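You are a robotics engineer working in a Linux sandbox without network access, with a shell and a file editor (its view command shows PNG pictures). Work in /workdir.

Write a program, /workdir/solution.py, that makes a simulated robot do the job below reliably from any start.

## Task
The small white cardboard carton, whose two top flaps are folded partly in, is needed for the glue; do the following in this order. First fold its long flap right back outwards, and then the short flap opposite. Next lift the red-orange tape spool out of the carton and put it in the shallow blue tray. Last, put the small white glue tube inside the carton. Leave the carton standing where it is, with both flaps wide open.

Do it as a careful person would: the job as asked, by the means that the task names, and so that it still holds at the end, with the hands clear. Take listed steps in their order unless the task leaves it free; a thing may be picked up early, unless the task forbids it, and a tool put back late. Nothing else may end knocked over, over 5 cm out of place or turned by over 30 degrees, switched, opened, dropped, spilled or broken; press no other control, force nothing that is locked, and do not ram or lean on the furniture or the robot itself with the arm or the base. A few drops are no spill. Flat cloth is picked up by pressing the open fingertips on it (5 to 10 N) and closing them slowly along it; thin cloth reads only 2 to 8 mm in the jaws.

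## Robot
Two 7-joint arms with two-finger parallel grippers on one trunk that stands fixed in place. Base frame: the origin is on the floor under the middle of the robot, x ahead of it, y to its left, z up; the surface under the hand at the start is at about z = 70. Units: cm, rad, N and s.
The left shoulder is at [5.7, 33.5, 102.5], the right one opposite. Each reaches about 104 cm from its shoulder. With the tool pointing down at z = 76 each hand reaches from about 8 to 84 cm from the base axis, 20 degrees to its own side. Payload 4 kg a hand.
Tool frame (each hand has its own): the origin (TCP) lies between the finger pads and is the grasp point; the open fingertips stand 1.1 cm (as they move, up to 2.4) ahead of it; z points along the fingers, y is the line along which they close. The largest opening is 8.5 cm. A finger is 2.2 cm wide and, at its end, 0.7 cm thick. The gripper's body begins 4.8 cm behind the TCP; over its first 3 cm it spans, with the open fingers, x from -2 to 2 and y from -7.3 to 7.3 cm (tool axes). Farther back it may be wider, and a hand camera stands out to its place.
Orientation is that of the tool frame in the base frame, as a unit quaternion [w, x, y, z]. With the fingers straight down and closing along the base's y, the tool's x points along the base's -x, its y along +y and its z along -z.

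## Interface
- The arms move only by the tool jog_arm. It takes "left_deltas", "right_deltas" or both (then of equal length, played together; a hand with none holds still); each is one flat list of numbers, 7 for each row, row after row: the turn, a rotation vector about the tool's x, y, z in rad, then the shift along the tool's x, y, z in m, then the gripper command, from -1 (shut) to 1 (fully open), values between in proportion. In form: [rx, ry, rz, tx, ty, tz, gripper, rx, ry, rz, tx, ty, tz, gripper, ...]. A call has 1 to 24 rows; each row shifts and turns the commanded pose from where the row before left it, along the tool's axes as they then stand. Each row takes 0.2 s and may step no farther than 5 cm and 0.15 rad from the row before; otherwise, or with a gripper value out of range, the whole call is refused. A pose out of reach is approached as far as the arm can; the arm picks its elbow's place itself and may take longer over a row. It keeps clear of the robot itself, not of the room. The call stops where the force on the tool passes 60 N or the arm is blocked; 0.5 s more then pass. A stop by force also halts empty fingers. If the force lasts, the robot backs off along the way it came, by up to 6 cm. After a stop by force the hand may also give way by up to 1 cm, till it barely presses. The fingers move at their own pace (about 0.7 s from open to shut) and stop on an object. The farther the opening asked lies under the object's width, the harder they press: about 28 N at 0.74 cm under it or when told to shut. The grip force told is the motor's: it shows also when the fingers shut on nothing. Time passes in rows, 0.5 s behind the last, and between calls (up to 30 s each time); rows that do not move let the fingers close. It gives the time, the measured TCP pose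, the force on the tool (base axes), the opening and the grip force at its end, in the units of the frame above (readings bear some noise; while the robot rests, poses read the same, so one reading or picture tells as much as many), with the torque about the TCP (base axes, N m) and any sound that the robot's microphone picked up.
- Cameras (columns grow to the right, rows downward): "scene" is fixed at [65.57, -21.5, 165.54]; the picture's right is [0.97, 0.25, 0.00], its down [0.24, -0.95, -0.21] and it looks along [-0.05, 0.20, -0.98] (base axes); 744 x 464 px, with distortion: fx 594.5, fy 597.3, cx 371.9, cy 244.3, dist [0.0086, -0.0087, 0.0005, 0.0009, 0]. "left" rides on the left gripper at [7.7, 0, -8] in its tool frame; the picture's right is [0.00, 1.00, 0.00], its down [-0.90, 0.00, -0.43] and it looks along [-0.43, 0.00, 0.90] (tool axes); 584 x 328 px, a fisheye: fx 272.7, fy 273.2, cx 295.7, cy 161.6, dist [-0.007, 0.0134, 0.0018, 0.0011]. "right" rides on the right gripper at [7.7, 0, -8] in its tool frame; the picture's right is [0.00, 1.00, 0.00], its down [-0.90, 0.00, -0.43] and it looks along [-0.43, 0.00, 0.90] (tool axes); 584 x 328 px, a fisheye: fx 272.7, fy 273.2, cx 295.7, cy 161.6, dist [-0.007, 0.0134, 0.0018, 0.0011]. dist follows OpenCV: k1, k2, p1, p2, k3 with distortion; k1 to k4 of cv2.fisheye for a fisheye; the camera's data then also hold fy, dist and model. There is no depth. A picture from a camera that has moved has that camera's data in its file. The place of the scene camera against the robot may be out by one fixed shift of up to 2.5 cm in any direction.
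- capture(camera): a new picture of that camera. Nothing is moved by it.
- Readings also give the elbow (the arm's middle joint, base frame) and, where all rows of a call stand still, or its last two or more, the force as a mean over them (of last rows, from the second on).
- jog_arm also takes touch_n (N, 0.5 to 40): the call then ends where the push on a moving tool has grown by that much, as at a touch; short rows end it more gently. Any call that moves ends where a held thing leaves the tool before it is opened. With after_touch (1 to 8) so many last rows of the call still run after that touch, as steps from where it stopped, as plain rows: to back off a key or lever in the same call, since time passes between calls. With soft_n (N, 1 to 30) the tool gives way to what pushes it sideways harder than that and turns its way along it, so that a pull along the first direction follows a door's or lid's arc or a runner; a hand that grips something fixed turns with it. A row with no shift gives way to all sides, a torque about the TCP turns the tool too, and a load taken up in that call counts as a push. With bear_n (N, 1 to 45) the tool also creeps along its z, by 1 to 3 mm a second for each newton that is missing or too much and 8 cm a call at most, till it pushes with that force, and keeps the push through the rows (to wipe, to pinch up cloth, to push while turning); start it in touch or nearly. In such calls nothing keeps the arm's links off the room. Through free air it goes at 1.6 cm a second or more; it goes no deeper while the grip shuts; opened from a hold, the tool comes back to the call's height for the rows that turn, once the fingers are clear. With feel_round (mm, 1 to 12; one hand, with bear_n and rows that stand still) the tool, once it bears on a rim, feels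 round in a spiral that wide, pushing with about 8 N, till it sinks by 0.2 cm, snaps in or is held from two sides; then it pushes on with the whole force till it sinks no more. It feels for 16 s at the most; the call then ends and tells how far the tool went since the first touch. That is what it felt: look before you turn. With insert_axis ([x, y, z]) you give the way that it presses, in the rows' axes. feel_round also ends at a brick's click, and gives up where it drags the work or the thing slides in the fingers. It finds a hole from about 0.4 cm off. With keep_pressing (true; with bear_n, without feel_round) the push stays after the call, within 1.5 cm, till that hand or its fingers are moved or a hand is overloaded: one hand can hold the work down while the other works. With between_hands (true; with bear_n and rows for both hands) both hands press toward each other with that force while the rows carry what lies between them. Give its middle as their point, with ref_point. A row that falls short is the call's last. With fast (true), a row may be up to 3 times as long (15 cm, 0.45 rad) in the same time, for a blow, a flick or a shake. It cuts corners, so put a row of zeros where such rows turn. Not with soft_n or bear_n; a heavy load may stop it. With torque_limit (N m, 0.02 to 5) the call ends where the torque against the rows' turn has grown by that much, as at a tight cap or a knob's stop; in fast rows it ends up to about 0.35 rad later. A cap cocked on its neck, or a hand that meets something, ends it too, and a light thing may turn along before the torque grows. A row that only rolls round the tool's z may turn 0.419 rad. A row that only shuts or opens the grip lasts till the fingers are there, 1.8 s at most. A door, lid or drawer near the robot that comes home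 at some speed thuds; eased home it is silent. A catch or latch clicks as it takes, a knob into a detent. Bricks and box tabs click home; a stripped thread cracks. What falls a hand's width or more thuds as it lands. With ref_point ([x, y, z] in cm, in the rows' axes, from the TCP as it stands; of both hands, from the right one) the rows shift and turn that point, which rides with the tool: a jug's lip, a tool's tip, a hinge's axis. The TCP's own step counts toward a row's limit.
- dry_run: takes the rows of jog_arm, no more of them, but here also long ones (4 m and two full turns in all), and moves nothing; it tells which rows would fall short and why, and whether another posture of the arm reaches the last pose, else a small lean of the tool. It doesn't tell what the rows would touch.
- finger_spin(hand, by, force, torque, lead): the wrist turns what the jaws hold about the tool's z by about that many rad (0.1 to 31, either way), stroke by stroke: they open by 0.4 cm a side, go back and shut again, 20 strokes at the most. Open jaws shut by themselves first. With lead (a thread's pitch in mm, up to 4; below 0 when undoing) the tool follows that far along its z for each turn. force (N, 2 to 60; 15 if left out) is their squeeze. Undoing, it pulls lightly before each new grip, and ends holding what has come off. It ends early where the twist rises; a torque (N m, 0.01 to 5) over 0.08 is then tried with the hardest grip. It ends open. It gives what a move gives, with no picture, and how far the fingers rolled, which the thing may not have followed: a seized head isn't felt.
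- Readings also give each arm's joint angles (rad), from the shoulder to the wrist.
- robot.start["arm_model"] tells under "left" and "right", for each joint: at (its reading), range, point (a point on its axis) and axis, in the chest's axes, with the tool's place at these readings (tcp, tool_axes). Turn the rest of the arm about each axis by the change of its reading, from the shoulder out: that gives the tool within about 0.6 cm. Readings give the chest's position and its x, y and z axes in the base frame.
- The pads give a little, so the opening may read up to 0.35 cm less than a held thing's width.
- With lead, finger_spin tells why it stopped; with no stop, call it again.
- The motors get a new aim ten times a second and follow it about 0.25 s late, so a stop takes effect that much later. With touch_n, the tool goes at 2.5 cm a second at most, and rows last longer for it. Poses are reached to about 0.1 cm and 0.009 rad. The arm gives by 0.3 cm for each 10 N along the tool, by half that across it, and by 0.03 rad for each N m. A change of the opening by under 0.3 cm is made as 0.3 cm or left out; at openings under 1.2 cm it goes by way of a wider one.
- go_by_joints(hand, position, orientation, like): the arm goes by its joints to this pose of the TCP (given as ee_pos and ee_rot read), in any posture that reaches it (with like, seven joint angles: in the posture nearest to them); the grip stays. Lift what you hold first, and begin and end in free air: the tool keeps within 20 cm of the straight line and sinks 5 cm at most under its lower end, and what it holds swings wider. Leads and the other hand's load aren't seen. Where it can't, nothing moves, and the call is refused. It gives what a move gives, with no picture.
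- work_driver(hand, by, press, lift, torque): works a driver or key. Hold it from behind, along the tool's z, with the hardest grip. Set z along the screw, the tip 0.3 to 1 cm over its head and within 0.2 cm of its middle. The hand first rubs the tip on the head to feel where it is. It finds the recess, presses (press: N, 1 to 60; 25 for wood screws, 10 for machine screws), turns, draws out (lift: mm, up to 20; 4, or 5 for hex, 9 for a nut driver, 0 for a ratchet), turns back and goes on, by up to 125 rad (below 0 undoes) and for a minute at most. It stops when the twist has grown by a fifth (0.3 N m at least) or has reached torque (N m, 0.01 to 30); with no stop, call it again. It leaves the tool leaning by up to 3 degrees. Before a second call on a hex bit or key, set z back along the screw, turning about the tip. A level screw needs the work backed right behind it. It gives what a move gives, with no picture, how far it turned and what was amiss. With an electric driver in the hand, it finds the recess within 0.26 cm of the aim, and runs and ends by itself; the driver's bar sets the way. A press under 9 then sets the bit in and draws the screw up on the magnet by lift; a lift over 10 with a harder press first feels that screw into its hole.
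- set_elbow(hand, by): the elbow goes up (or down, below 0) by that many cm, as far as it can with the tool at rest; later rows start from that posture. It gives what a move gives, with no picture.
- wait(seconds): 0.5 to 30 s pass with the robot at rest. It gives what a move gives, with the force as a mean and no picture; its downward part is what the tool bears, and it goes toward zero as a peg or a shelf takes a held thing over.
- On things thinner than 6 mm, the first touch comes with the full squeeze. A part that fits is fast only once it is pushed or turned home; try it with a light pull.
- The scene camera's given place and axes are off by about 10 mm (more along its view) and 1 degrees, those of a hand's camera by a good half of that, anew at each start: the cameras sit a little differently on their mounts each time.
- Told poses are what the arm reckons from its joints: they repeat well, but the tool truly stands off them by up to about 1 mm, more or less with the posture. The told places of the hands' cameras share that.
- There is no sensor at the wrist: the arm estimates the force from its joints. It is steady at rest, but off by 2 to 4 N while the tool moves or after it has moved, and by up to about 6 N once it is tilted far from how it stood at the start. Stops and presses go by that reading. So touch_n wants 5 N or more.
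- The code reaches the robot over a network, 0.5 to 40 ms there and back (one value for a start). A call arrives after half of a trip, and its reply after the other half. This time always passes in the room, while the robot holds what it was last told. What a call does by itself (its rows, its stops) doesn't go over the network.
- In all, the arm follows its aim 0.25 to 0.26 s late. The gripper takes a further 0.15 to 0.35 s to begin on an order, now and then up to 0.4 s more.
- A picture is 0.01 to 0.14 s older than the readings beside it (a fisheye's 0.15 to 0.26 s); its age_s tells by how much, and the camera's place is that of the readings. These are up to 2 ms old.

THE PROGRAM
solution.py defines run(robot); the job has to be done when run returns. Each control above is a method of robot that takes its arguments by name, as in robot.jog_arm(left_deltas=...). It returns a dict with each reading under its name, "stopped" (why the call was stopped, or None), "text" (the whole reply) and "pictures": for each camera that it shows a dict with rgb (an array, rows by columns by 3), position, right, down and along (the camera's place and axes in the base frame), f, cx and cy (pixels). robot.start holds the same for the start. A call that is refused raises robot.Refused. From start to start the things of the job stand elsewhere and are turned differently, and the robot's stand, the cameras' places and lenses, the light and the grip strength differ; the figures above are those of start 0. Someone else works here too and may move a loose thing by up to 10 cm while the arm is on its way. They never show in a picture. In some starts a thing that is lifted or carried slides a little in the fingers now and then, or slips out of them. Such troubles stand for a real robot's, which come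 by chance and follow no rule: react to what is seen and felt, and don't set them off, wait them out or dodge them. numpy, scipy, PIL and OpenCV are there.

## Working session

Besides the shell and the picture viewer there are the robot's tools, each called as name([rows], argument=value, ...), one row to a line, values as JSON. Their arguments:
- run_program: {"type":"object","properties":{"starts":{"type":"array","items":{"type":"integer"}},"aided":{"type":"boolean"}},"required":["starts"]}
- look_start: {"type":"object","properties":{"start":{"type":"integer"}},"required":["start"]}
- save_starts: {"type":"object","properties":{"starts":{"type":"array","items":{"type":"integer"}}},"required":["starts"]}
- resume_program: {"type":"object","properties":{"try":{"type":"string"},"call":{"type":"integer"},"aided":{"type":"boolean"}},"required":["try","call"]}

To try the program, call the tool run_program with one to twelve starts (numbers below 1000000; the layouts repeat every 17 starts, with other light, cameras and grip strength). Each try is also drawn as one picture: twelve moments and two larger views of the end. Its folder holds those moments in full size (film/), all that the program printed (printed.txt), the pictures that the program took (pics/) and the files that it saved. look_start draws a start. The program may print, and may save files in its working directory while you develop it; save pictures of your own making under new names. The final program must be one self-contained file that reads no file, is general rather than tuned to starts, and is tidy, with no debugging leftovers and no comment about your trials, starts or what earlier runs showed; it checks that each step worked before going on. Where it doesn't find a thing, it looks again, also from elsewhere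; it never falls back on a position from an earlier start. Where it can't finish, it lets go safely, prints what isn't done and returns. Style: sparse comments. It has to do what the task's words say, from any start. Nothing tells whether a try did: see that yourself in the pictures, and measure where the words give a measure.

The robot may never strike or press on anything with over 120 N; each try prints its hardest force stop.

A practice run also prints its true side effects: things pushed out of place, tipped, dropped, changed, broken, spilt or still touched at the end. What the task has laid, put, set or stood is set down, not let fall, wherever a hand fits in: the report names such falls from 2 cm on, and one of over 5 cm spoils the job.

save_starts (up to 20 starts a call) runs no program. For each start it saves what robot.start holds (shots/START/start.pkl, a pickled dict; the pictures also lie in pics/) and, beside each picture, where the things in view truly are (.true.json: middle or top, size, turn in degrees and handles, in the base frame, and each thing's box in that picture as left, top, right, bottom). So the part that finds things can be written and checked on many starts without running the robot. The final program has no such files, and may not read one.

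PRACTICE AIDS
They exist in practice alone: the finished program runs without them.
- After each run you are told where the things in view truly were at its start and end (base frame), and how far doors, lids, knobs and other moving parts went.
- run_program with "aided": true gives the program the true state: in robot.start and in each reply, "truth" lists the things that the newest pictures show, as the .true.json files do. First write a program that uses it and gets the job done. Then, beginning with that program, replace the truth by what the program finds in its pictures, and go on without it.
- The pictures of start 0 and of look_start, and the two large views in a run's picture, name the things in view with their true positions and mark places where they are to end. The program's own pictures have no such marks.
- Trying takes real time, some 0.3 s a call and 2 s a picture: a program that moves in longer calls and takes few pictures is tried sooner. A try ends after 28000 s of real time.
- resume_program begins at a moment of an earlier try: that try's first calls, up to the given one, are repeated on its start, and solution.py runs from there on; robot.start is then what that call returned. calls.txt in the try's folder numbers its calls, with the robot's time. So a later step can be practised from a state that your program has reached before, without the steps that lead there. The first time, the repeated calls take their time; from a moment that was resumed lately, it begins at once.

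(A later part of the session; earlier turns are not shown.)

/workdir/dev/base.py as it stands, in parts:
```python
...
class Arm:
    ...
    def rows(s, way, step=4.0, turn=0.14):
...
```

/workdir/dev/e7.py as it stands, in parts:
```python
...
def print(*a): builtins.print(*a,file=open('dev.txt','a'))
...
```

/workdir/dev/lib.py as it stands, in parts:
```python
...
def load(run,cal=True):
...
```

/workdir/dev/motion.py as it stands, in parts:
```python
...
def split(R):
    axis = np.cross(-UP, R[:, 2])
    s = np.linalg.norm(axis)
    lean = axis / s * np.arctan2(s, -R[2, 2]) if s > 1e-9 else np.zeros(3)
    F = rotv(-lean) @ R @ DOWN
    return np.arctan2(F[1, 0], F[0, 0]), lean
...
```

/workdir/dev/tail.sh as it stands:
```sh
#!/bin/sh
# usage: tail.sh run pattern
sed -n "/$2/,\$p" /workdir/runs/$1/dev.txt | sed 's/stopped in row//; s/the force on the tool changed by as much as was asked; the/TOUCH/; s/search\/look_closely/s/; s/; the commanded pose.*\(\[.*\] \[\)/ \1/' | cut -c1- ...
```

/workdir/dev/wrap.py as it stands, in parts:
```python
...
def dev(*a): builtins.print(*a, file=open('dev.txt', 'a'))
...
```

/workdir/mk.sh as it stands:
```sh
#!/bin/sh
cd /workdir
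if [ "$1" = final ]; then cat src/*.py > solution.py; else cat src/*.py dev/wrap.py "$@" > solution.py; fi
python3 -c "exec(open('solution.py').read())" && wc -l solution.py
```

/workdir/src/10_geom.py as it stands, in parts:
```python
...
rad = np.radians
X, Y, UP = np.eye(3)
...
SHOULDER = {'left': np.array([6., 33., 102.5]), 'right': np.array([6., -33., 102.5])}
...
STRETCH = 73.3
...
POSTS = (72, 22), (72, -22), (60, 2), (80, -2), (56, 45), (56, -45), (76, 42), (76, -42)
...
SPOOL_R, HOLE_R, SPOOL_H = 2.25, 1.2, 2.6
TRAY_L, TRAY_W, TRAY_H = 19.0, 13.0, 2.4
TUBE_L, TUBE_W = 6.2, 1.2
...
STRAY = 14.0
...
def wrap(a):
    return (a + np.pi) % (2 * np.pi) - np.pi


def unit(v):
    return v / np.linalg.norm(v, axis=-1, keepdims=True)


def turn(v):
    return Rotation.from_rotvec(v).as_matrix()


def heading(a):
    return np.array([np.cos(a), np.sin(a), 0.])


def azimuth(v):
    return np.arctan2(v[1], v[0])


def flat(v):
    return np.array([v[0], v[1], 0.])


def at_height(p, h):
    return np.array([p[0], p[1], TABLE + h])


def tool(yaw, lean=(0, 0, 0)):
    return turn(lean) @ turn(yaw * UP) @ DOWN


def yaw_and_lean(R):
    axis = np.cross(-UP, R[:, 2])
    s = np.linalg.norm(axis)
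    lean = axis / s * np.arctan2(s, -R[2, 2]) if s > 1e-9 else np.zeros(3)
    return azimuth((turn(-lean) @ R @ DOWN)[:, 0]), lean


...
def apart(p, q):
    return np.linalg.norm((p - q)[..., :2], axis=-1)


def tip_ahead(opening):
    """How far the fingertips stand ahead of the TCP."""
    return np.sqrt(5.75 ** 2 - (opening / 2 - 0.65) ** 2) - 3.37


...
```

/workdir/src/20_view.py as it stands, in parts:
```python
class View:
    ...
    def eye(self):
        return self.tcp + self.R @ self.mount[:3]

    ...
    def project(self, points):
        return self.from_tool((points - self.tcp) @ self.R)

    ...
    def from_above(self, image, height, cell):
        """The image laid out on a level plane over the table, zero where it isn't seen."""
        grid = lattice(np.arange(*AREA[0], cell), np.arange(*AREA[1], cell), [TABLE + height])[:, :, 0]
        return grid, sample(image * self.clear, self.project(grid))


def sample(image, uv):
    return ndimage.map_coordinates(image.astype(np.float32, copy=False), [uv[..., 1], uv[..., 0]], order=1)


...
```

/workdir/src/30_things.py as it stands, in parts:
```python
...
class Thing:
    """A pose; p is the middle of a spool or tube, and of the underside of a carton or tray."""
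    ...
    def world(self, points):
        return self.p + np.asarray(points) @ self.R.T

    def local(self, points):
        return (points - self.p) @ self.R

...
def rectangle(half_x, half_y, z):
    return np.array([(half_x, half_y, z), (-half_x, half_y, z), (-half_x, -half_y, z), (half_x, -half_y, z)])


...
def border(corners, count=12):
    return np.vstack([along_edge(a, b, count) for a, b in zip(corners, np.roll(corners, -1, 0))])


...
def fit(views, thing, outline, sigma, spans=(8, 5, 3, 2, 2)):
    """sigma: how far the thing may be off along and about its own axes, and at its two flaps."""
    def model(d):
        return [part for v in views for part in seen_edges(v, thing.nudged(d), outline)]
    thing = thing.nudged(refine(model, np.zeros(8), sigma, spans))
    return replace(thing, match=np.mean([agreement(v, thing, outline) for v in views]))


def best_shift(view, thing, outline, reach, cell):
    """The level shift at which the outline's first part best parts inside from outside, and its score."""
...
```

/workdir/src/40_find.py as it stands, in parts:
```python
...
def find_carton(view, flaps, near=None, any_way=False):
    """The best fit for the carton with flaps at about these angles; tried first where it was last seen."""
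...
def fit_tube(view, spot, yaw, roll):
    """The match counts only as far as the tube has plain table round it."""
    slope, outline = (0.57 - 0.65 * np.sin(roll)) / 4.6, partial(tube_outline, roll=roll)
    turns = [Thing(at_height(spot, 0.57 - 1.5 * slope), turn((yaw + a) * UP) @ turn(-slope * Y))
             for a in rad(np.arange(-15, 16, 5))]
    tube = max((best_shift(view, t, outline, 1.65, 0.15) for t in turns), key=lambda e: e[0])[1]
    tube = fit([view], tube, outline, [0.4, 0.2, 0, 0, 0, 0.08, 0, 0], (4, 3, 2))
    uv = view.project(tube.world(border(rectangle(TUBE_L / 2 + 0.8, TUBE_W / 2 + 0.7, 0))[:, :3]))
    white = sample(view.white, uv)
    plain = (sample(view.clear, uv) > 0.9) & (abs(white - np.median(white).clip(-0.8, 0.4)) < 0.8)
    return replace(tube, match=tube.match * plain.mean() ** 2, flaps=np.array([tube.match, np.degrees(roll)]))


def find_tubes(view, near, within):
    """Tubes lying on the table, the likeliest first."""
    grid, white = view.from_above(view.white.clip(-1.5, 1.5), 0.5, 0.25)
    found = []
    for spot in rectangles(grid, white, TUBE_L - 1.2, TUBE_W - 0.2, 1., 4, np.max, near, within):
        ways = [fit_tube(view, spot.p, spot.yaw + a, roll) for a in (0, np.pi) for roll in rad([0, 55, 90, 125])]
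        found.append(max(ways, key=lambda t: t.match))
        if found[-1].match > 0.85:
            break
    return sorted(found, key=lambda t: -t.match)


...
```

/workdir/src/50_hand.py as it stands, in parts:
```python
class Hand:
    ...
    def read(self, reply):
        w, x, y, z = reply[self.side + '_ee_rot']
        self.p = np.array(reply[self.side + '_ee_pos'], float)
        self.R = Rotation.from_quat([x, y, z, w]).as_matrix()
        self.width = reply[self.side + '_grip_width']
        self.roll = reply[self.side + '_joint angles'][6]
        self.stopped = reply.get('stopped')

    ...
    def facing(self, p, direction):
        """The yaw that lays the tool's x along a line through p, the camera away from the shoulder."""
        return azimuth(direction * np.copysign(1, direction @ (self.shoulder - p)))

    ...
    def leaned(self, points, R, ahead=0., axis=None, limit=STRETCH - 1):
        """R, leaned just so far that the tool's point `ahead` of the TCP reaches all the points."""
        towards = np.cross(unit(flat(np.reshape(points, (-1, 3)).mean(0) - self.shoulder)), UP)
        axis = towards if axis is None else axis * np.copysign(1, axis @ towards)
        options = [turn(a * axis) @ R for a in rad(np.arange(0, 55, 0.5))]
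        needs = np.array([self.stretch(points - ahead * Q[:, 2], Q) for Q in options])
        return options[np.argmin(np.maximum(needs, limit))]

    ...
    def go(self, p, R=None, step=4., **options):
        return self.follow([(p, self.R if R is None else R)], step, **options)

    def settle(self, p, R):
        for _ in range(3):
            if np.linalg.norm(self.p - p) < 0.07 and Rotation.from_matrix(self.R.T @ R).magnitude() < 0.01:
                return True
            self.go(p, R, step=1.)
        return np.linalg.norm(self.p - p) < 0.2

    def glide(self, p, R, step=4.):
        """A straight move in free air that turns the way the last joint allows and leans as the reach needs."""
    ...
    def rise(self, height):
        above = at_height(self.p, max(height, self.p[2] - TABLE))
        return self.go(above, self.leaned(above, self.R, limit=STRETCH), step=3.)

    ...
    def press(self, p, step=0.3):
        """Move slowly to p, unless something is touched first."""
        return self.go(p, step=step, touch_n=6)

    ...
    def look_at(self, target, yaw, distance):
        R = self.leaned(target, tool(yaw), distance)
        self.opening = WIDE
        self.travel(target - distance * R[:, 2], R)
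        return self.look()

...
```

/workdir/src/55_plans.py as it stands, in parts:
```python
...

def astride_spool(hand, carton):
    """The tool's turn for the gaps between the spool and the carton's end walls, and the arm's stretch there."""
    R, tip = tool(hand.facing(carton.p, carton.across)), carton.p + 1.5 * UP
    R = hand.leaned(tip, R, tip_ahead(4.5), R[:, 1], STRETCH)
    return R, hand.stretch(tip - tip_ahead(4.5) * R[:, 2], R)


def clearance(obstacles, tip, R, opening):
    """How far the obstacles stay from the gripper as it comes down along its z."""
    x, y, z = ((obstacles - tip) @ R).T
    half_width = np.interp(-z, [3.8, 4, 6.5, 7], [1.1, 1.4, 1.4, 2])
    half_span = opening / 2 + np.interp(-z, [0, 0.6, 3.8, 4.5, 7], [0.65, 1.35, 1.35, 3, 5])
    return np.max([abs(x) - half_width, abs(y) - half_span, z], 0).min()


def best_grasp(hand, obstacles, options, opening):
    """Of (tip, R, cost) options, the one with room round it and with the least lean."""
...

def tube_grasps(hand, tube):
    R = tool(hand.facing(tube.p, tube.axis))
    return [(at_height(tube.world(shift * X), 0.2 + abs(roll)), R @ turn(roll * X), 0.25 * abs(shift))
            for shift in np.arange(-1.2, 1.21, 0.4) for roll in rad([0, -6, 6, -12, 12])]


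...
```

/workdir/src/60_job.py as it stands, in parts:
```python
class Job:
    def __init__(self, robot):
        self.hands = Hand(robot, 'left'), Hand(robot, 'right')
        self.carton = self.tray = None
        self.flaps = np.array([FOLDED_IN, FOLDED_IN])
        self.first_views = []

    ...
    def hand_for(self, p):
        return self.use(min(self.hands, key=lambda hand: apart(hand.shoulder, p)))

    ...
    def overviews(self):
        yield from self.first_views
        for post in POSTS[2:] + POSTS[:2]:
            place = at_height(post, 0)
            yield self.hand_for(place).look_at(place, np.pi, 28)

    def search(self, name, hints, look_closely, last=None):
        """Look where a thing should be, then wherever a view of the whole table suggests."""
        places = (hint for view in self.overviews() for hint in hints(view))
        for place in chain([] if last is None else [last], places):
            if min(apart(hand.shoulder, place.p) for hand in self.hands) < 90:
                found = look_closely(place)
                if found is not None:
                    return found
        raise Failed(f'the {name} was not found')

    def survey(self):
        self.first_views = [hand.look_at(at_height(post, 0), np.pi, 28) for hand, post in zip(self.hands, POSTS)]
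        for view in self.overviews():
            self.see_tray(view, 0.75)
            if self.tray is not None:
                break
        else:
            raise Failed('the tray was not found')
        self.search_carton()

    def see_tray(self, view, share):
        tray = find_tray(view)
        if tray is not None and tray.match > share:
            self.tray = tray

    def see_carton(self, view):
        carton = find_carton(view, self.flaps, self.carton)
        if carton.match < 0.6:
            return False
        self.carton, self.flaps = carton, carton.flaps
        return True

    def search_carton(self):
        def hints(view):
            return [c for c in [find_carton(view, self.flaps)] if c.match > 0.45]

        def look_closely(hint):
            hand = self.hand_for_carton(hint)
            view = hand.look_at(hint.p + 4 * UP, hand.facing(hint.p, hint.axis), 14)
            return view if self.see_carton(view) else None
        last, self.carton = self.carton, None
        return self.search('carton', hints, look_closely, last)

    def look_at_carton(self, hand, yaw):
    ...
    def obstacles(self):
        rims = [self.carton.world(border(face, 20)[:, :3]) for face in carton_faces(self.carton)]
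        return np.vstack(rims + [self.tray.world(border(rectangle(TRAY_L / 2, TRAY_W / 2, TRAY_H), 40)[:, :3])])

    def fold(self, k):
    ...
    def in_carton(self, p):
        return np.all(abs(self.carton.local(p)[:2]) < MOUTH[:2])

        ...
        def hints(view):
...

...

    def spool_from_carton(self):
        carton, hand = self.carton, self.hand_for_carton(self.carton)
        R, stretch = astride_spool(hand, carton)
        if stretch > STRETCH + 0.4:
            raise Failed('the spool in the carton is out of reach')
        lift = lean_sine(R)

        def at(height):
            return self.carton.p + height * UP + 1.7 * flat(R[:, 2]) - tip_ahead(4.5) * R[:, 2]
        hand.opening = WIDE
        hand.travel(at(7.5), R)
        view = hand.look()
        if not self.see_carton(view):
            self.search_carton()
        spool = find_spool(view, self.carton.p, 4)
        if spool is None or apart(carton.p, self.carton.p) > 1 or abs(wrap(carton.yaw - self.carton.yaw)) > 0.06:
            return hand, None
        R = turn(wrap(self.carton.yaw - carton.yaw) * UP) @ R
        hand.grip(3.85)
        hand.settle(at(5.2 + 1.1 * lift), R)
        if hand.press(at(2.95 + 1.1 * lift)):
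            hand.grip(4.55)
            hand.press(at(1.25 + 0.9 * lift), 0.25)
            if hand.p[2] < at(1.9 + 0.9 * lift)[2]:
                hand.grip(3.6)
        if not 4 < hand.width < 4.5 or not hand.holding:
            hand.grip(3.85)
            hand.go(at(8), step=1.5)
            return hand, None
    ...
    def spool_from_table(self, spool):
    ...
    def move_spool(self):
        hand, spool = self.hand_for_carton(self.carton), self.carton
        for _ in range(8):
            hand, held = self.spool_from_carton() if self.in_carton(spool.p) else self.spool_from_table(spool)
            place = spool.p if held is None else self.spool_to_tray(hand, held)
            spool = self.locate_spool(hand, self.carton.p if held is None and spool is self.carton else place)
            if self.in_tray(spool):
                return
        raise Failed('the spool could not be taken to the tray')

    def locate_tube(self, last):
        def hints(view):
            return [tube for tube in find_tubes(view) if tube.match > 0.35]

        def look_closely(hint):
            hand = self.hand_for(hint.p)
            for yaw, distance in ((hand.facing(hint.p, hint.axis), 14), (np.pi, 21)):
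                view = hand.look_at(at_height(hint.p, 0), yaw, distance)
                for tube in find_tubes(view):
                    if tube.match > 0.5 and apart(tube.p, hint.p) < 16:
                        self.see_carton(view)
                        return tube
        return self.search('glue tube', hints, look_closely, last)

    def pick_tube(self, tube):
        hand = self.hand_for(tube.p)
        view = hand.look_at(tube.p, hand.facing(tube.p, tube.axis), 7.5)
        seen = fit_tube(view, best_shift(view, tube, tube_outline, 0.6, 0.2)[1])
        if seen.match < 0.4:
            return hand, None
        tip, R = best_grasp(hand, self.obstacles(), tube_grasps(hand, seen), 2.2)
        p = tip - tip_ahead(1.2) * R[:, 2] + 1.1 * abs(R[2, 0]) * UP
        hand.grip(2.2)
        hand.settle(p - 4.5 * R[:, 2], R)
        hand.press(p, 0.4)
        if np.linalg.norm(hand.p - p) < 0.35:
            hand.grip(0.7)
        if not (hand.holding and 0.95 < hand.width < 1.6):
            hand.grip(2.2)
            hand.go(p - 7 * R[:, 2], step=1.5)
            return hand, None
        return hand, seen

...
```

View /workdir/start0/pics/000_scene.png

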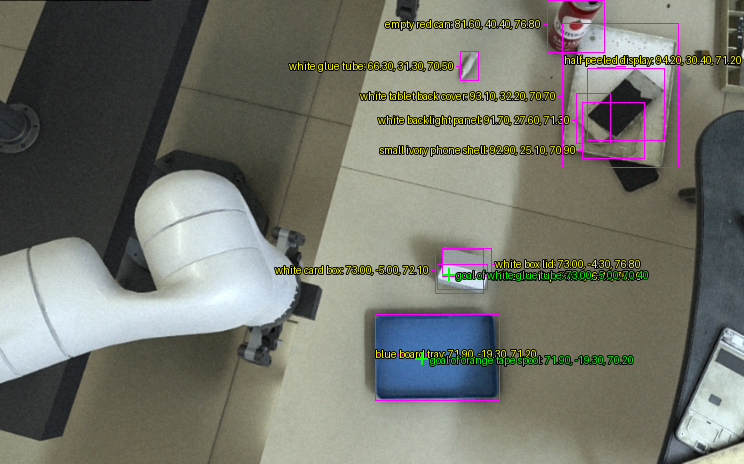

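```bash
cd /workdir && cp -r src dev/src_bak1 && python3 - <<'E'
def sub(p,a,b):
    s=open(p).read(); assert s.count(a)==1,(p,a,s.count(a)); open(p,'w').write(s.replace(a,b))
F='src/40_find.py'
sub(F,'''    """The match counts only as far as the tube has plain table round it."""
    slope''','''    slope''')
sub(F,'''    tube = fit([view], tube, outline, [0.4, 0.2, 0, 0, 0, 0.08, 0, 0], (4, 3, 2))
    uv = view.project(tube.world(border(rectangle(TUBE_L / 2 + 0.8, TUBE_W / 2 + 0.7, 0))[:, :3]))
    white = sample(view.white, uv)
    plain = (sample(view.clear, uv) > 0.9) & (abs(white - np.median(white).clip(-0.8, 0.4)) < 0.8)
    return replace(tube, match=tube.match * plain.mean() ** 2, flaps=np.array([tube.match, np.degrees(roll)]))
''','''    return fit([view], tube, outline, [0.4, 0.2, 0, 0, 0, 0.08, 0, 0], (4, 3, 2))
''')
sub(F,'''    """Tubes lying on the table, the likeliest first."""''','''    """Tubes, the likeliest first; a match counts only as far as there is plain table round it."""''')
sub(F,'''        found.append(max(ways, key=lambda t: t.match))
''','''        tube = max(ways, key=lambda t: t.match)
        ring = view.project(tube.world(border(rectangle(TUBE_L / 2 + 0.8, TUBE_W / 2 + 0.7, 0))[:, :3]))
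        tint = sample(view.white, ring)
        plain = (sample(view.clear, ring) > 0.9) & (abs(tint - np.median(tint).clip(-0.8, 0.4)) < 1.1)
        found.append(replace(tube, match=tube.match * plain.mean() ** 2))
''')
open(F,'a').write('''

def find_can(view):
    """Points over the table where the top of the red can may be."""
    grid, red = view.from_above(view.orange, CAN_H / 2, 1.)
    return grid[red > 0.1] + CAN_H / 2 * UP
''')
sub('src/10_geom.py','CARRY = ','CAN_H = 14.0\nCARRY = ')

P='src/55_plans.py'
sub(P,'''    """How far the obstacles stay from the gripper as it comes down along its z."""''','''    """How far the obstacles stay from the gripper and its camera as they come down along the tool's z."""''')
sub(P,'''    return np.max([abs(x) - half_width, abs(y) - half_span, z], 0).min()
''','''    gripper = np.max([abs(x) - half_width, abs(y) - half_span, z], 0)
    camera = np.max([abs(x - 6) - 6, abs(y) - 4, z + 7], 0)
    return min(gripper.min(), camera.min())
''')
sub(P,'''def tube_grasps(hand, tube):
    R = tool(hand.facing(tube.p, tube.axis))
    return [(at_height(tube.world(shift * X), 0.2 + abs(roll)), R @ turn(roll * X), 0.25 * abs(shift))
            for shift in np.arange(-1.2, 1.21, 0.4) for roll in rad([0, -6, 6, -12, 12])]
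''','''def tube_grasps(tube, yaw, cost=0.):
    return [(at_height(tube.world(shift * X), 0.2 + abs(roll)), tool(yaw) @ turn(roll * X), cost + 0.25 * abs(shift))
            for shift in np.arange(-1.2, 1.21, 0.4) for roll in rad([0, -6, 6, -12, 12])]
''')
sub(P,'''def astride_spool(hand, carton):
    """The tool's turn for the gaps between the spool and the carton's end walls, and the arm's stretch there."""
    R, tip = tool(hand.facing(carton.p, carton.across)), carton.p + 1.5 * UP
    R = hand.leaned(tip, R, tip_ahead(4.5), R[:, 1], STRETCH)
''','''def astride_spool(hand, carton, lean=0.):
    """The tool's turn for the gaps between the spool and the carton's end walls, and the arm's stretch there."""
    R, tip = tool(hand.facing(carton.p, carton.across)) @ turn(lean * Y), carton.p + 1.5 * UP
    R = hand.leaned(tip, R, tip_ahead(4.5), R[:, 1], STRETCH)
''')

J='src/60_job.py'
sub(J,'''        yield from self.first_views
        for post in POSTS[2:] + POSTS[:2]:
            place = at_height(post, 0)
            yield self.hand_for(place).look_at(place, np.pi, 28)
''','''        yield self.first_views
        for post in POSTS[2:] + POSTS[:2]:
            place = at_height(post, 0)
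            yield [self.hand_for(place).look_at(place, np.pi, 28)]
''')
sub(J,'''        places = (hint for view in self.overviews() for hint in hints(view))
''','''        places = (hint for views in self.overviews()
                  for hint in sorted(chain(*map(hints, views)), key=lambda thing: -thing.match))
''')
sub(J,'''        for view in self.overviews():
            self.see_tray''','''        for view in chain.from_iterable(self.overviews()):
            self.see_tray''')
sub(J,'''    def see_carton(self, view):
        carton = find_carton(view, self.flaps, self.carton)
        if carton.match < 0.6:
            return False
''','''    def see_carton(self, view, hint=None, least=0.6):
        carton = find_carton(view, self.flaps, hint or self.carton, any_way=hint is not None)
        if carton.match < least:
            return False
''')
sub(J,'[find_carton(view, self.flaps)] if','[find_carton(view, self.flaps, any_way=True)] if')
sub(J,'''            return view if self.see_carton(view) else None
        last, self.carton = self.carton, None
        return self.search('carton', hints, look_closely, last)
''','''            return view if self.see_carton(view, hint) else None
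        return self.search('carton', hints, look_closely, self.carton)
''')
sub(J,'''        return np.vstack(rims + [self.tray.world(border(rectangle(TRAY_L / 2, TRAY_W / 2, TRAY_H), 40)[:, :3])])
''','''        rims.append(self.tray.world(border(rectangle(TRAY_L / 2, TRAY_W / 2, TRAY_H), 40)[:, :3]))
        return np.vstack(rims + [self.can])
''')
sub(J,'''        self.search_carton()

    def see_tray''','''        self.search_carton()
        red = np.vstack([find_can(view) for view in self.first_views])
        self.can = red[apart(red, self.carton.p) > 12]

    def see_tray''')
sub(J,'self.carton = self.tray = None','self.carton = self.tray = self.can = None')
sub(J,'''find_tubes(view) if tube.match > 0.35]''','''find_tubes(view, view.tcp, 45) if tube.match > 0.4]''')
sub(J,'''            for yaw, distance in ((hand.facing(hint.p, hint.axis), 14), (np.pi, 21)):
                view = hand.look_at(at_height(hint.p, 0), yaw, distance)
                for tube in find_tubes(view):
                    if tube.match > 0.5 and apart(tube.p, hint.p) < 16:
                        self.see_carton(view)
                        return tube
''','''            for yaw, distance in ((hand.facing(hint.p, hint.axis), 17), (np.pi, 23)):
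                view = hand.look_at(at_height(hint.p, 0), yaw, distance)
                tube = find_tubes(view, hint.p, STRAY + 2)[0]
                if tube.match > 0.6:
                    if apart(tube.p, self.carton.p) < 20:
                        self.see_carton(view, least=0.75)
                    return tube
''')
sub(J,'''        view = hand.look_at(tube.p, hand.facing(tube.p, tube.axis), 7.5)
        seen = fit_tube(view, best_shift(view, tube, tube_outline, 0.6, 0.2)[1])
        if seen.match < 0.4:
            return hand, None
        tip, R = best_grasp(hand, self.obstacles(), tube_grasps(hand, seen), 2.2)
''','''        yaw = hand.facing(tube.p, tube.axis)
        _, R = best_grasp(hand, self.obstacles(), tube_grasps(tube, yaw) + tube_grasps(tube, yaw + np.pi, 0.8), 2.2)
        seen = find_tubes(hand.look_at(tube.p, yaw_and_lean(R)[0], 10), tube.p, 3)[0]
        if seen.match < 0.45 or apart(seen.p, tube.p) > 1.5:
            return hand, None
        yaw = azimuth(seen.axis * (seen.axis @ heading(hand.yaw)))
        tip, R = best_grasp(hand, self.obstacles(), tube_grasps(seen, yaw), 2.2)
''')
sub(J,'''    def spool_from_carton(self):
''','''    def centre_spool(self, hand, spool):
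        """Draw the spool to the carton's middle, with a corner of the shut fingertips in its hole."""
        R, _ = astride_spool(hand, self.carton, rad(25))
        corner = R @ (np.copysign(1.1, -R[2, 0]), 0, tip_ahead(0))
        p = at_height(spool.p, SPOOL_H - 0.35) - 0.35 * unit(flat(R[:, 2])) - corner
        off = self.carton.local(spool.p)[0]
        hand.opening = 0.
        hand.glide(p + 4 * UP, R)
        hand.settle(p + 1.5 * UP, R)
        if hand.press(p):
            hand.press(p - (off + np.copysign(0.4, off)) * self.carton.axis, 0.15)
            hand.go(p - off * self.carton.axis)
        hand.rise(10)

    def spool_from_carton(self, slack):
''')
sub(J,'''            return hand, None
        R = turn(wrap(self.carton.yaw''','''            return hand, None
        if abs(self.carton.local(spool.p)[0]) > slack:
            self.centre_spool(hand, spool)
            return hand, None
        R = turn(wrap(self.carton.yaw''')
sub(J,'''        for _ in range(8):
            hand, held = self.spool_from_carton() if self.in_carton(spool.p) else self.spool_from_table(spool)
''','''        for slack in (0.3, 0.3, 0.15) * 4:
            hand, held = self.spool_from_carton(slack) if self.in_carton(spool.p) else self.spool_from_table(spool)
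''')
E
./mk.sh && python3 - <<'E'
exec(open('/workdir/dev/lib.py').read())
class H(Hand):
    def __init__(s,side): s.side=side; s.shoulder=SHOULDER[side]; s.sign=1 if side=='left' else -1
for side in('left','right'):
    h=H(side); c=Thing(np.array([73,0,70.]),np.eye(3))
    for l in (0,25):
        R,s=astride_spool(h,c,rad(l)); print(side,l,R[:,2],R[:,0],s)
for run in ('013_start113','013_start105','013_start110','013_start107'):
    V=load(run)
    for v in V[:2]:
        p=find_can(v); print(run,len(p),(p.min(0),p.max(0)) if len(p) else '', np.unique((p[:,:2]//8)*8,axis=0).tolist())
E
```

```text
1162 solution.py
left 0 [-0.    -0.105 -0.995] [-0.    -0.995  0.105] 73.24815653646708
left 25 [-0.    -0.423 -0.906] [-0.    -0.906  0.423] 69.65185803432529
right 0 [-0.     0.105 -0.995] [-0.     0.995  0.105] 73.24815653646708
right 25 [-0.     0.423 -0.906] [-0.     0.906  0.423] 69.65185803432529
013_start113 26 (array([74., 40., 84.]), array([79., 49., 84.])) [[72.0, 40.0], [72.0, 48.0]]
013_start113 0  []
013_start105 22 (array([80., 40., 84.]), array([85., 49., 84.])) [[80.0, 40.0], [80.0, 48.0]]
013_start105 0  []
013_start110 22 (array([74., 40., 84.]), array([79., 49., 84.])) [[72.0, 40.0], [72.0, 48.0]]
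013_start110 0  []
013_start107 28 (array([80., 44., 84.]), array([85., 55., 84.])) [[80.0, 40.0], [80.0, 48.0]]
013_start107 13 (array([ 60., -70.,  84.]), array([ 69., -69.,  84.])) [[56.0, -72.0], [64.0, -72.0]]
```

run_program(starts=[110,113,115])

```text
start 110: the program ran to its end; ended at 129 s after 88 calls; force stops 0; side effects: none; picture: runs/014_start110/film.png
truly, at the start (base frame, cm): white box lid middle [68.0, 0.7, 76.8], turned to 125.0 degrees (shut 175.0, open 0.0); white box flap middle [68.0, -1.4, 75.9], turned to -125.0 degrees (shut -170.0, open 0.0); orange tape spool middle [68.0, 0.0, 71.4], turned -90.0 degrees; board tray top [69.2, -30.8, 70.2], turned 153.0 degrees; white glue tube middle [52.0, 22.7, 70.5], turned -29.0 degrees; white card box middle [68.0, 0.0, 72.1], turned 0.0 degrees; empty red can middle [76.6, 45.4, 76.8], turned -132.0 degrees; white backlight panel middle [86.7, 32.6, 71.3], turned -128.0 degrees; blue board tray middle [69.2, -30.8, 71.2], turned 153.0 degrees; small ivory phone shell middle [87.9, 30.1, 70.9], turned -95.0 degrees; white tablet back cover middle [88.1, 37.2, 70.7], turned -89.0 degrees; half-peeled display middle [89.2, 35.4, 71.2], turned -122.0 degrees; black phone back cover middle [90.9, 26.7, 70.2], turned -52.0 degrees
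truly, at the end (base frame, cm): white box lid middle [67.9, 5.6, 74.3], turned to 3.0 degrees (shut 175.0, open 0.0); white box flap middle [68.0, -4.5, 74.2], turned to -2.7 degrees (shut -170.0, open 0.0); orange tape spool middle [69.0, -31.1, 71.5], turned -90.0 degrees; board tray top [69.2, -30.8, 70.2], turned 153.0 degrees; white glue tube middle [67.9, -0.1, 70.6], turned 0.0 degrees; white card box middle [67.9, 0.0, 72.1], turned 0.0 degrees; grey scrap tray middle [51.3, -65.2, 71.2], turned -90.0 degrees; steel alcohol dish middle [63.2, -60.2, 71.6], turned -90.0 degrees; blue board tray middle [69.2, -30.8, 71.2], turned 153.0 degrees; empty red can middle [76.6, 45.4, 76.8], turned -132.0 degrees; sponge middle [63.0, -70.8, 71.6]
truly, parts that move: white box lid turns from 175 (shut) to 0 (open) degrees: 125 at the start, 3 to 125 on the way, 3 at the end; white box flap turns from -170 (shut) to 0 (open) degrees: -125 at the start, -125 to -2.7 on the way, -2.7 at the end; pliers handle turns from 0 (shut) to 38 (open) degrees: 0 at the start, 0 to 0 on the way, 0 at the end; foil tape tail turns from 0 (shut) to 100 (open) degrees: -0.2 at the start, -0.2 to -0.2 on the way, -0.2 at the end; foil tape tail turns from 0 (shut) to 100 (open) degrees: -0.2 at the start, -0.2 to -0.2 on the way, -0.2 at the end; foil tape tail turns from 0 (shut) to 100 (open) degrees: 0.2 at the start, 0.2 to 0.2 on the way, 0.2 at the end; curved tweezers arm turns from 0 (shut) to 4 (open) degrees: -0 at the start, -0 to -0 on the way, -0 at the end
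The job is done.

start 113: the program ran to its end; ended at 165 s after 107 calls; force stops 0; side effects: none; picture: runs/014_start113/film.png
truly, at the start (base frame, cm): white box lid middle [68.0, 0.7, 76.8], turned to 125.0 degrees (shut 175.0, open 0.0); white box flap middle [68.0, -1.4, 75.9], turned to -125.0 degrees (shut -170.0, open 0.0); orange tape spool middle [68.0, 0.0, 71.4], turned -90.0 degrees; board tray top [61.9, -19.1, 70.2], turned -63.0 degrees; white glue tube middle [67.2, 23.7, 70.5], turned -59.0 degrees; white card box middle [68.0, 0.0, 72.1], turned 0.0 degrees; blue board tray middle [61.9, -19.1, 71.2], turned -63.0 degrees; empty red can middle [76.6, 45.4, 76.8], turned -132.0 degrees; white backlight panel middle [86.7, 32.6, 71.3], turned -128.0 degrees; small ivory phone shell middle [87.9, 30.1, 70.9], turned -95.0 degrees; white tablet back cover middle [88.1, 37.2, 70.7], turned -89.0 degrees; half-peeled display middle [89.2, 35.4, 71.2], turned -122.0 degrees; black phone back cover middle [90.9, 26.7, 70.2], turned -52.0 degrees
truly, at the end (base frame, cm): white box lid middle [68.0, 5.6, 74.3], turned to 2.6 degrees (shut 175.0, open 0.0); white box flap middle [68.0, -4.6, 74.3], turned to -3.3 degrees (shut -170.0, open 0.0); orange tape spool middle [62.0, -19.8, 71.5], turned -90.0 degrees; board tray top [61.9, -19.1, 70.2], turned -63.0 degrees; white glue tube middle [68.1, -0.2, 70.6], turned 179.0 degrees; white card box middle [68.0, -0.1, 72.1], turned 0.0 degrees; grey scrap tray middle [51.3, -65.2, 71.2], turned -90.0 degrees; steel alcohol dish middle [63.2, -60.2, 71.6], turned -90.0 degrees; blue board tray middle [61.9, -19.1, 71.2], turned -63.0 degrees; empty red can middle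 [76.6, 45.4, 76.8], turned -132.0 degrees; glue crumb middle [76.1, 37.7, 70.1], turned 60.0 degrees; sponge middle [63.0, -70.8, 71.6]
truly, parts that move: white box lid turns from 175 (shut) to 0 (open) degrees: 125 at the start, 2.6 to 125 on the way, 2.6 at the end; white box flap turns from -170 (shut) to 0 (open) degrees: -125 at the start, -125 to -3.3 on the way, -3.3 at the end; pliers handle turns from 0 (shut) to 38 (open) degrees: 0 at the start, 0 to 0 on the way, 0 at the end
The job is done.

start 115: the program ran to its end; ended at 137 s after 93 calls; force stops 0; side effects: none; picture: runs/014_start115/film.png
truly, at the start (base frame, cm): white box lid middle [78.0, 5.7, 76.8], turned to 125.0 degrees (shut 175.0, open 0.0); white box flap middle [78.0, 3.6, 75.9], turned to -125.0 degrees (shut -170.0, open 0.0); orange tape spool middle [78.0, 5.0, 71.4], turned -90.0 degrees; board tray top [77.5, -15.7, 70.2], turned 97.0 degrees; white glue tube middle [69.5, 22.2, 70.5], turned -62.0 degrees; white card box middle [78.0, 5.0, 72.1], turned 0.0 degrees; blue board tray middle [77.5, -15.7, 71.2], turned 97.0 degrees
truly, at the end (base frame, cm): white box lid middle [78.1, 10.8, 74.2], turned to 1.7 degrees (shut 175.0, open 0.0); white box flap middle [78.1, 0.6, 74.3], turned to -3.7 degrees (shut -170.0, open 0.0); orange tape spool middle [77.3, -15.5, 71.5], turned -35.0 degrees; board tray top [77.5, -15.7, 70.2], turned 97.0 degrees; white glue tube middle [77.8, 4.7, 70.6], turned 19.0 degrees; white card box middle [78.1, 5.1, 72.1], turned 0.0 degrees; grey scrap tray middle [61.3, -60.2, 71.2], turned -90.0 degrees; steel alcohol dish middle [73.2, -55.2, 71.6], turned -90.0 degrees
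truly, parts that move: white box lid turns from 175 (shut) to 0 (open) degrees: 125 at the start, 1.7 to 125 on the way, 1.7 at the end; white box flap turns from -170 (shut) to 0 (open) degrees: -125 at the start, -125 to -3.7 on the way, -3.7 at the end
The job is done.
```

```bash
cd /workdir && dev/tail.sh 014_start113 'LOOK 8 ' | head -70; echo; dev/tail.sh 014_start115 'LOOK 7 '
```

```text
LOOK 8 call 38 65.0 right move_spool/spool_from_carton [68.01  0.01 79.63]
     find_carton [67.97  0.03 70.  ] yaw -0 tilt 0 m 0.97 flaps [2. 2.]
     find_spool [67.96  0.08 71.39] yaw 90 tilt 0 m 0.89
     grip 3.85 -> 3.93 [68.02  0.01 79.66] lean 0
     grip 4.55 -> 4.59 [67.98  0.02 75.02] lean 0
     grip 3.6 -> 4.22 [67.99  0.02 73.48] lean 0
LOOK 9 call 50 80.4 right move_spool/spool_to_tray [ 62.03 -19.58  78.97]
     find_tray [ 62. -19.  70.] yaw 120 tilt 0 m 0.58
   STOP call 52 move_spool/spool_to_tray  7 (right hand): TOUCH  [41.98 41.95 97.91] [ 62.   -19.61  73.81]
     grip 5.5 -> 5.51 [ 62.   -19.61  73.81] lean 0
LOOK 10 call 57 88.4 right locate_spool/s [ 62.   -19.48  85.9 ]
     find_spool [ 61.97 -19.58  71.4 ] yaw 90 tilt 0 m 0.94
     find_tray [ 62. -19.  70.] yaw 120 tilt 0 m 0.98
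     find_tubes [67.37 23.7  70.38] yaw -59 tilt 7 m 0.99 | [78.   50.47 70.56] yaw 175 tilt 0 m 0.20
     find_tubes [67.43 23.74 70.37] yaw -64 tilt 7 m 0.93 | [ 86.19 -44.54  70.56] yaw -95 tilt 0 m 0.15
LOOK 11 call 62 98.9 left locate_tube/s [67.39 23.78 87.02]
     find_tubes [67.29 23.59 70.39] yaw -60 tilt 7 m 1.00
LOOK 12 call 65 103.2 left stow_tube/pick_tube [67.29 23.51 80.34]
     find_tubes [67.23 23.66 70.38] yaw -59 tilt 7 m 1.00
     grip 2.2 -> 2.24 [67.3  23.49 80.29] lean 0
     grip 0.7 -> 1.16 [67.31 23.69 72.76] lean 0
   STOP call 72 stow_tube/tube_to_carton/carry  5 (left hand): the held thing left the tool [60.62  0.14 78.46] [ 42.05 -42.03  98.1 ]
     grip 0.7 -> 0.69 [60.62  0.15 78.46] lean 0
LOOK 13 call 77 120.7 left stow_tube/look_at_carton [67.98  0.02 85.05]
     find_carton [68.02 -0.11 70.  ] yaw -0 tilt 0 m 0.99 flaps [1. 1.]
     tube_inside False
LOOK 14 call 80 123.3 left locate_tube/s [60.63  0.21 87.02]
     find_tubes [59.06 -2.33 70.39] yaw -89 tilt 7 m 1.00
     find_carton [68.1 -0.1 70. ] yaw -0 tilt 0 m 0.91 flaps [2. 1.]
LOOK 15 call 85 132.6 right stow_tube/pick_tube [59.08 -2.36 80.43]
     find_tubes [58.95 -2.29 70.38] yaw -88 tilt 7 m 0.91
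     grip 2.2 -> 2.24 [59.08 -2.36 80.42] lean 0
     grip 0.7 -> 1.19 [58.97 -2.3  72.53] lean 0
LOOK 16 call 96 148.7 right stow_tube/tube_to_carton [68.06 -0.13 78.21]
     find_carton [68.01 -0.09 70.  ] yaw -0 tilt 0 m 1.00 flaps [2. 3.]
     grip 1.6 -> 1.65 [68.02 -0.11 72.97] lean 0
     grip 0.5 -> 0.49 [68.02 -0.1  74.34] lean 0
LOOK 17 call 105 160.4 right stow_tube/look_at_carton [68.06 -0.   84.96]
     find_carton [68.05 -0.03 70.  ] yaw -0 tilt 0 m 0.97 flaps [2. 2.]
     tube_inside True
END 164.6 calls 107 looks 18

LOOK 7 call 34 54.9 left move_spool/spool_from_carton [78.04  5.14 79.39]
     find_carton [78.02  4.94 70.  ] yaw 0 tilt 0 m 0.97 flaps [1. 2.]
     find_spool [78.03  4.91 71.4 ] yaw 90 tilt 0 m 1.00
     grip 3.85 -> 3.92 [78.05  5.14 79.41] lean 26
     grip 4.55 -> 4.59 [77.96  5.14 75.41] lean 26
   STOP call 41 move_spool/spool_from_carton  8 (left hand): TOUCH c [78.05  5.15 73.69] [ 41.93 -41.95  98.  ]
     grip 3.6 -> 4.23 [78.04  5.16 73.69] lean 26
   STOP call 43 move_spool/spool_to_tray/carry  3 (left hand): the held thing left the tool [78.05  5.09 79.03] [ 41.94 -41.94  98.  ]
     grip 3.6 -> 3.67 [78.06  5.09 79.03] lean 26
LOOK 8 call 48 72.0 left locate_spool/s [76.21  5.55 85.81]
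     find_spool [78.11  4.97 71.39] yaw 90 tilt 0 m 0.93
     find_tray None
LOOK 9 call 51 74.8 left move_spool/spool_from_carton [77.96  5.17 79.48]
     find_carton [78.07  5.02 70.  ] yaw 0 tilt 0 m 0.97 flaps [1. 2.]
     find_spool [78.1   5.02 71.4 ] yaw 90 tilt 0 m 1.00
     grip 3.85 -> 3.92 [77.96  5.17 79.48] lean 26
     grip 4.55 -> 4.59 [78.11  5.18 75.33] lean 26
     grip 3.6 -> 4.23 [78.04  5.27 73.66] lean 26
LOOK 10 call 63 92.9 left move_spool/spool_to_tray [ 77.32 -15.27  79.01]
     find_tray [ 77.5 -16.   70. ] yaw 98 tilt 0 m 0.42
     grip 5.5 -> 5.49 [ 77.28 -15.45  73.81] lean 26
LOOK 11 call 70 100.9 left locate_spool/s [ 73.7  -13.1   85.16]
     find_spool [ 77.43 -15.51  71.38] yaw 90 tilt 0 m 1.00
     find_tray [ 77.5 -16.   70. ] yaw 98 tilt 0 m 0.99
     find_tubes [69.67 22.37 70.39] yaw -61 tilt 7 m 0.99 | [87.28 54.37 70.56] yaw -77 tilt 0 m 0.04
     find_tubes [69.44 22.34 70.41] yaw -61 tilt 7 m 0.89
LOOK 12 call 74 107.5 left locate_tube/s [69.61 22.37 87.06]
     find_tubes [69.66 22.18 70.39] yaw -62 tilt 7 m 1.00
     find_carton [78.17 10.05 70.  ] yaw -70 tilt 0 m 0.20 flaps [1. 2.]
LOOK 13 call 77 112.3 left stow_tube/pick_tube [69.6  22.15 80.34]
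     find_tubes [69.59 22.21 70.37] yaw -61 tilt 7 m 0.96
     grip 2.2 -> 2.24 [69.59 22.16 80.33] lean 0
     grip 0.7 -> 1.12 [69.58 22.15 72.8 ] lean 1
   STOP call 86 stow_tube/tube_to_carton/carry  3 (left hand): the held thing left the tool [77.49  4.9  78.94] [ 41.94 -41.94  98.01]
     grip 0.7 -> 0.64 [77.52  4.92 78.96] lean 8
LOOK 14 call 91 131.6 left stow_tube/look_at_carton [76.6   5.58 84.81]
     find_carton [78.17  5.16 70.  ] yaw 0 tilt 0 m 1.00 flaps [1. 1.]
     tube_inside True
END 136.6 calls 93 looks 15
```

```bash
cd /workdir && cat > dev/drop.py <<'E'


_st = dict(rng=None, n={}, load=None, rows=0, k=None, job=None)
_init = Job.__init__
def _i(s, robot):
    _init(s, robot); _st.update(job=s, rng=np.random.default_rng(int(robot.start['pictures']['scene']['rgb'].sum())), n={}, load=None)
Job.__init__ = _i
_jog = Hand.jog
def _j(h, rows, **o):
    if h.load is None or o or not h.holding: return _jog(h, rows, **o)
    kind = 'spool' if h.opening > 2 else 'tube'
    if _st['load'] is not h.load:
        _st.update(load=h.load, rows=0); _st['n'][kind] = _st['n'].get(kind, 0) + 1
        plan = DROPS[kind][_st['n'][kind] - 1:]
        _st['k'] = _st['rng'].uniform(*plan[0]) if plan else None
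    if _st['k'] is None: return _jog(h, rows, **o)
    p, R = h.p.copy(), h.R
    for i, r in enumerate(rows):
        p = p + R @ np.array(r[3:6]) * 100; R = R @ turn(r[:3]); _st['rows'] += np.linalg.norm(r[3:6]) * 100
        if (_st['rows'] > _st['k']) if kind == 'spool' else (apart(p, _st['job'].carton.p) < _st['k'] and _st['rows'] > 6):
            over = _st['rows'] - _st['k'] if kind == 'spool' else _st['k'] - apart(p, _st['job'].carton.p)
            f = float(np.clip(1 - over / max(np.linalg.norm(r[3:6]) * 100, 1e-6), 0, 1))
            _jog(h, list(rows[:i]) + [np.array(r) * f])
            was = h.opening; h.opening = h.width + 0.7
            _jog(h, [[0] * 6]); h.opening = was; h.stopped = 'x'; _st['k'] = None
            dev('  DROP', kind, h.p, _st['job'].carton.local(h.p)); return
    _jog(h, rows, **o)
Hand.jog = _j
E
cat > dev/d1.py <<'E'
DROPS = dict(spool=[(5.6, 7.0), (7.0, 10), (10, 25)], tube=[(0.5, 3), (3, 6)])
E
./mk.sh dev/drop.py dev/d1.py
cat > dev/tr.py <<'E'
import pickle,sys,numpy as np
log=pickle.load(open(f'/workdir/runs/{sys.argv[1]}/log.pkl','rb'))
last={}
for k,e in enumerate(log):
    t=e['truth']; t=t.get('things',t) if isinstance(t,dict) else t or []
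    for x in t:
        if x['name'] in('orange tape spool','white glue tube','white card box'):
            s=(x['centre'],x['yaw'],x['tilt']); o=last.get(x['name'])
            if o is None or np.abs(np.subtract(o[0],s[0])).max()>0.15 or abs(o[2]-s[2])>3: print(k,x['name'].split()[-1],*s); last[x['name']]=s
E
```

```text
1191 solution.py
```

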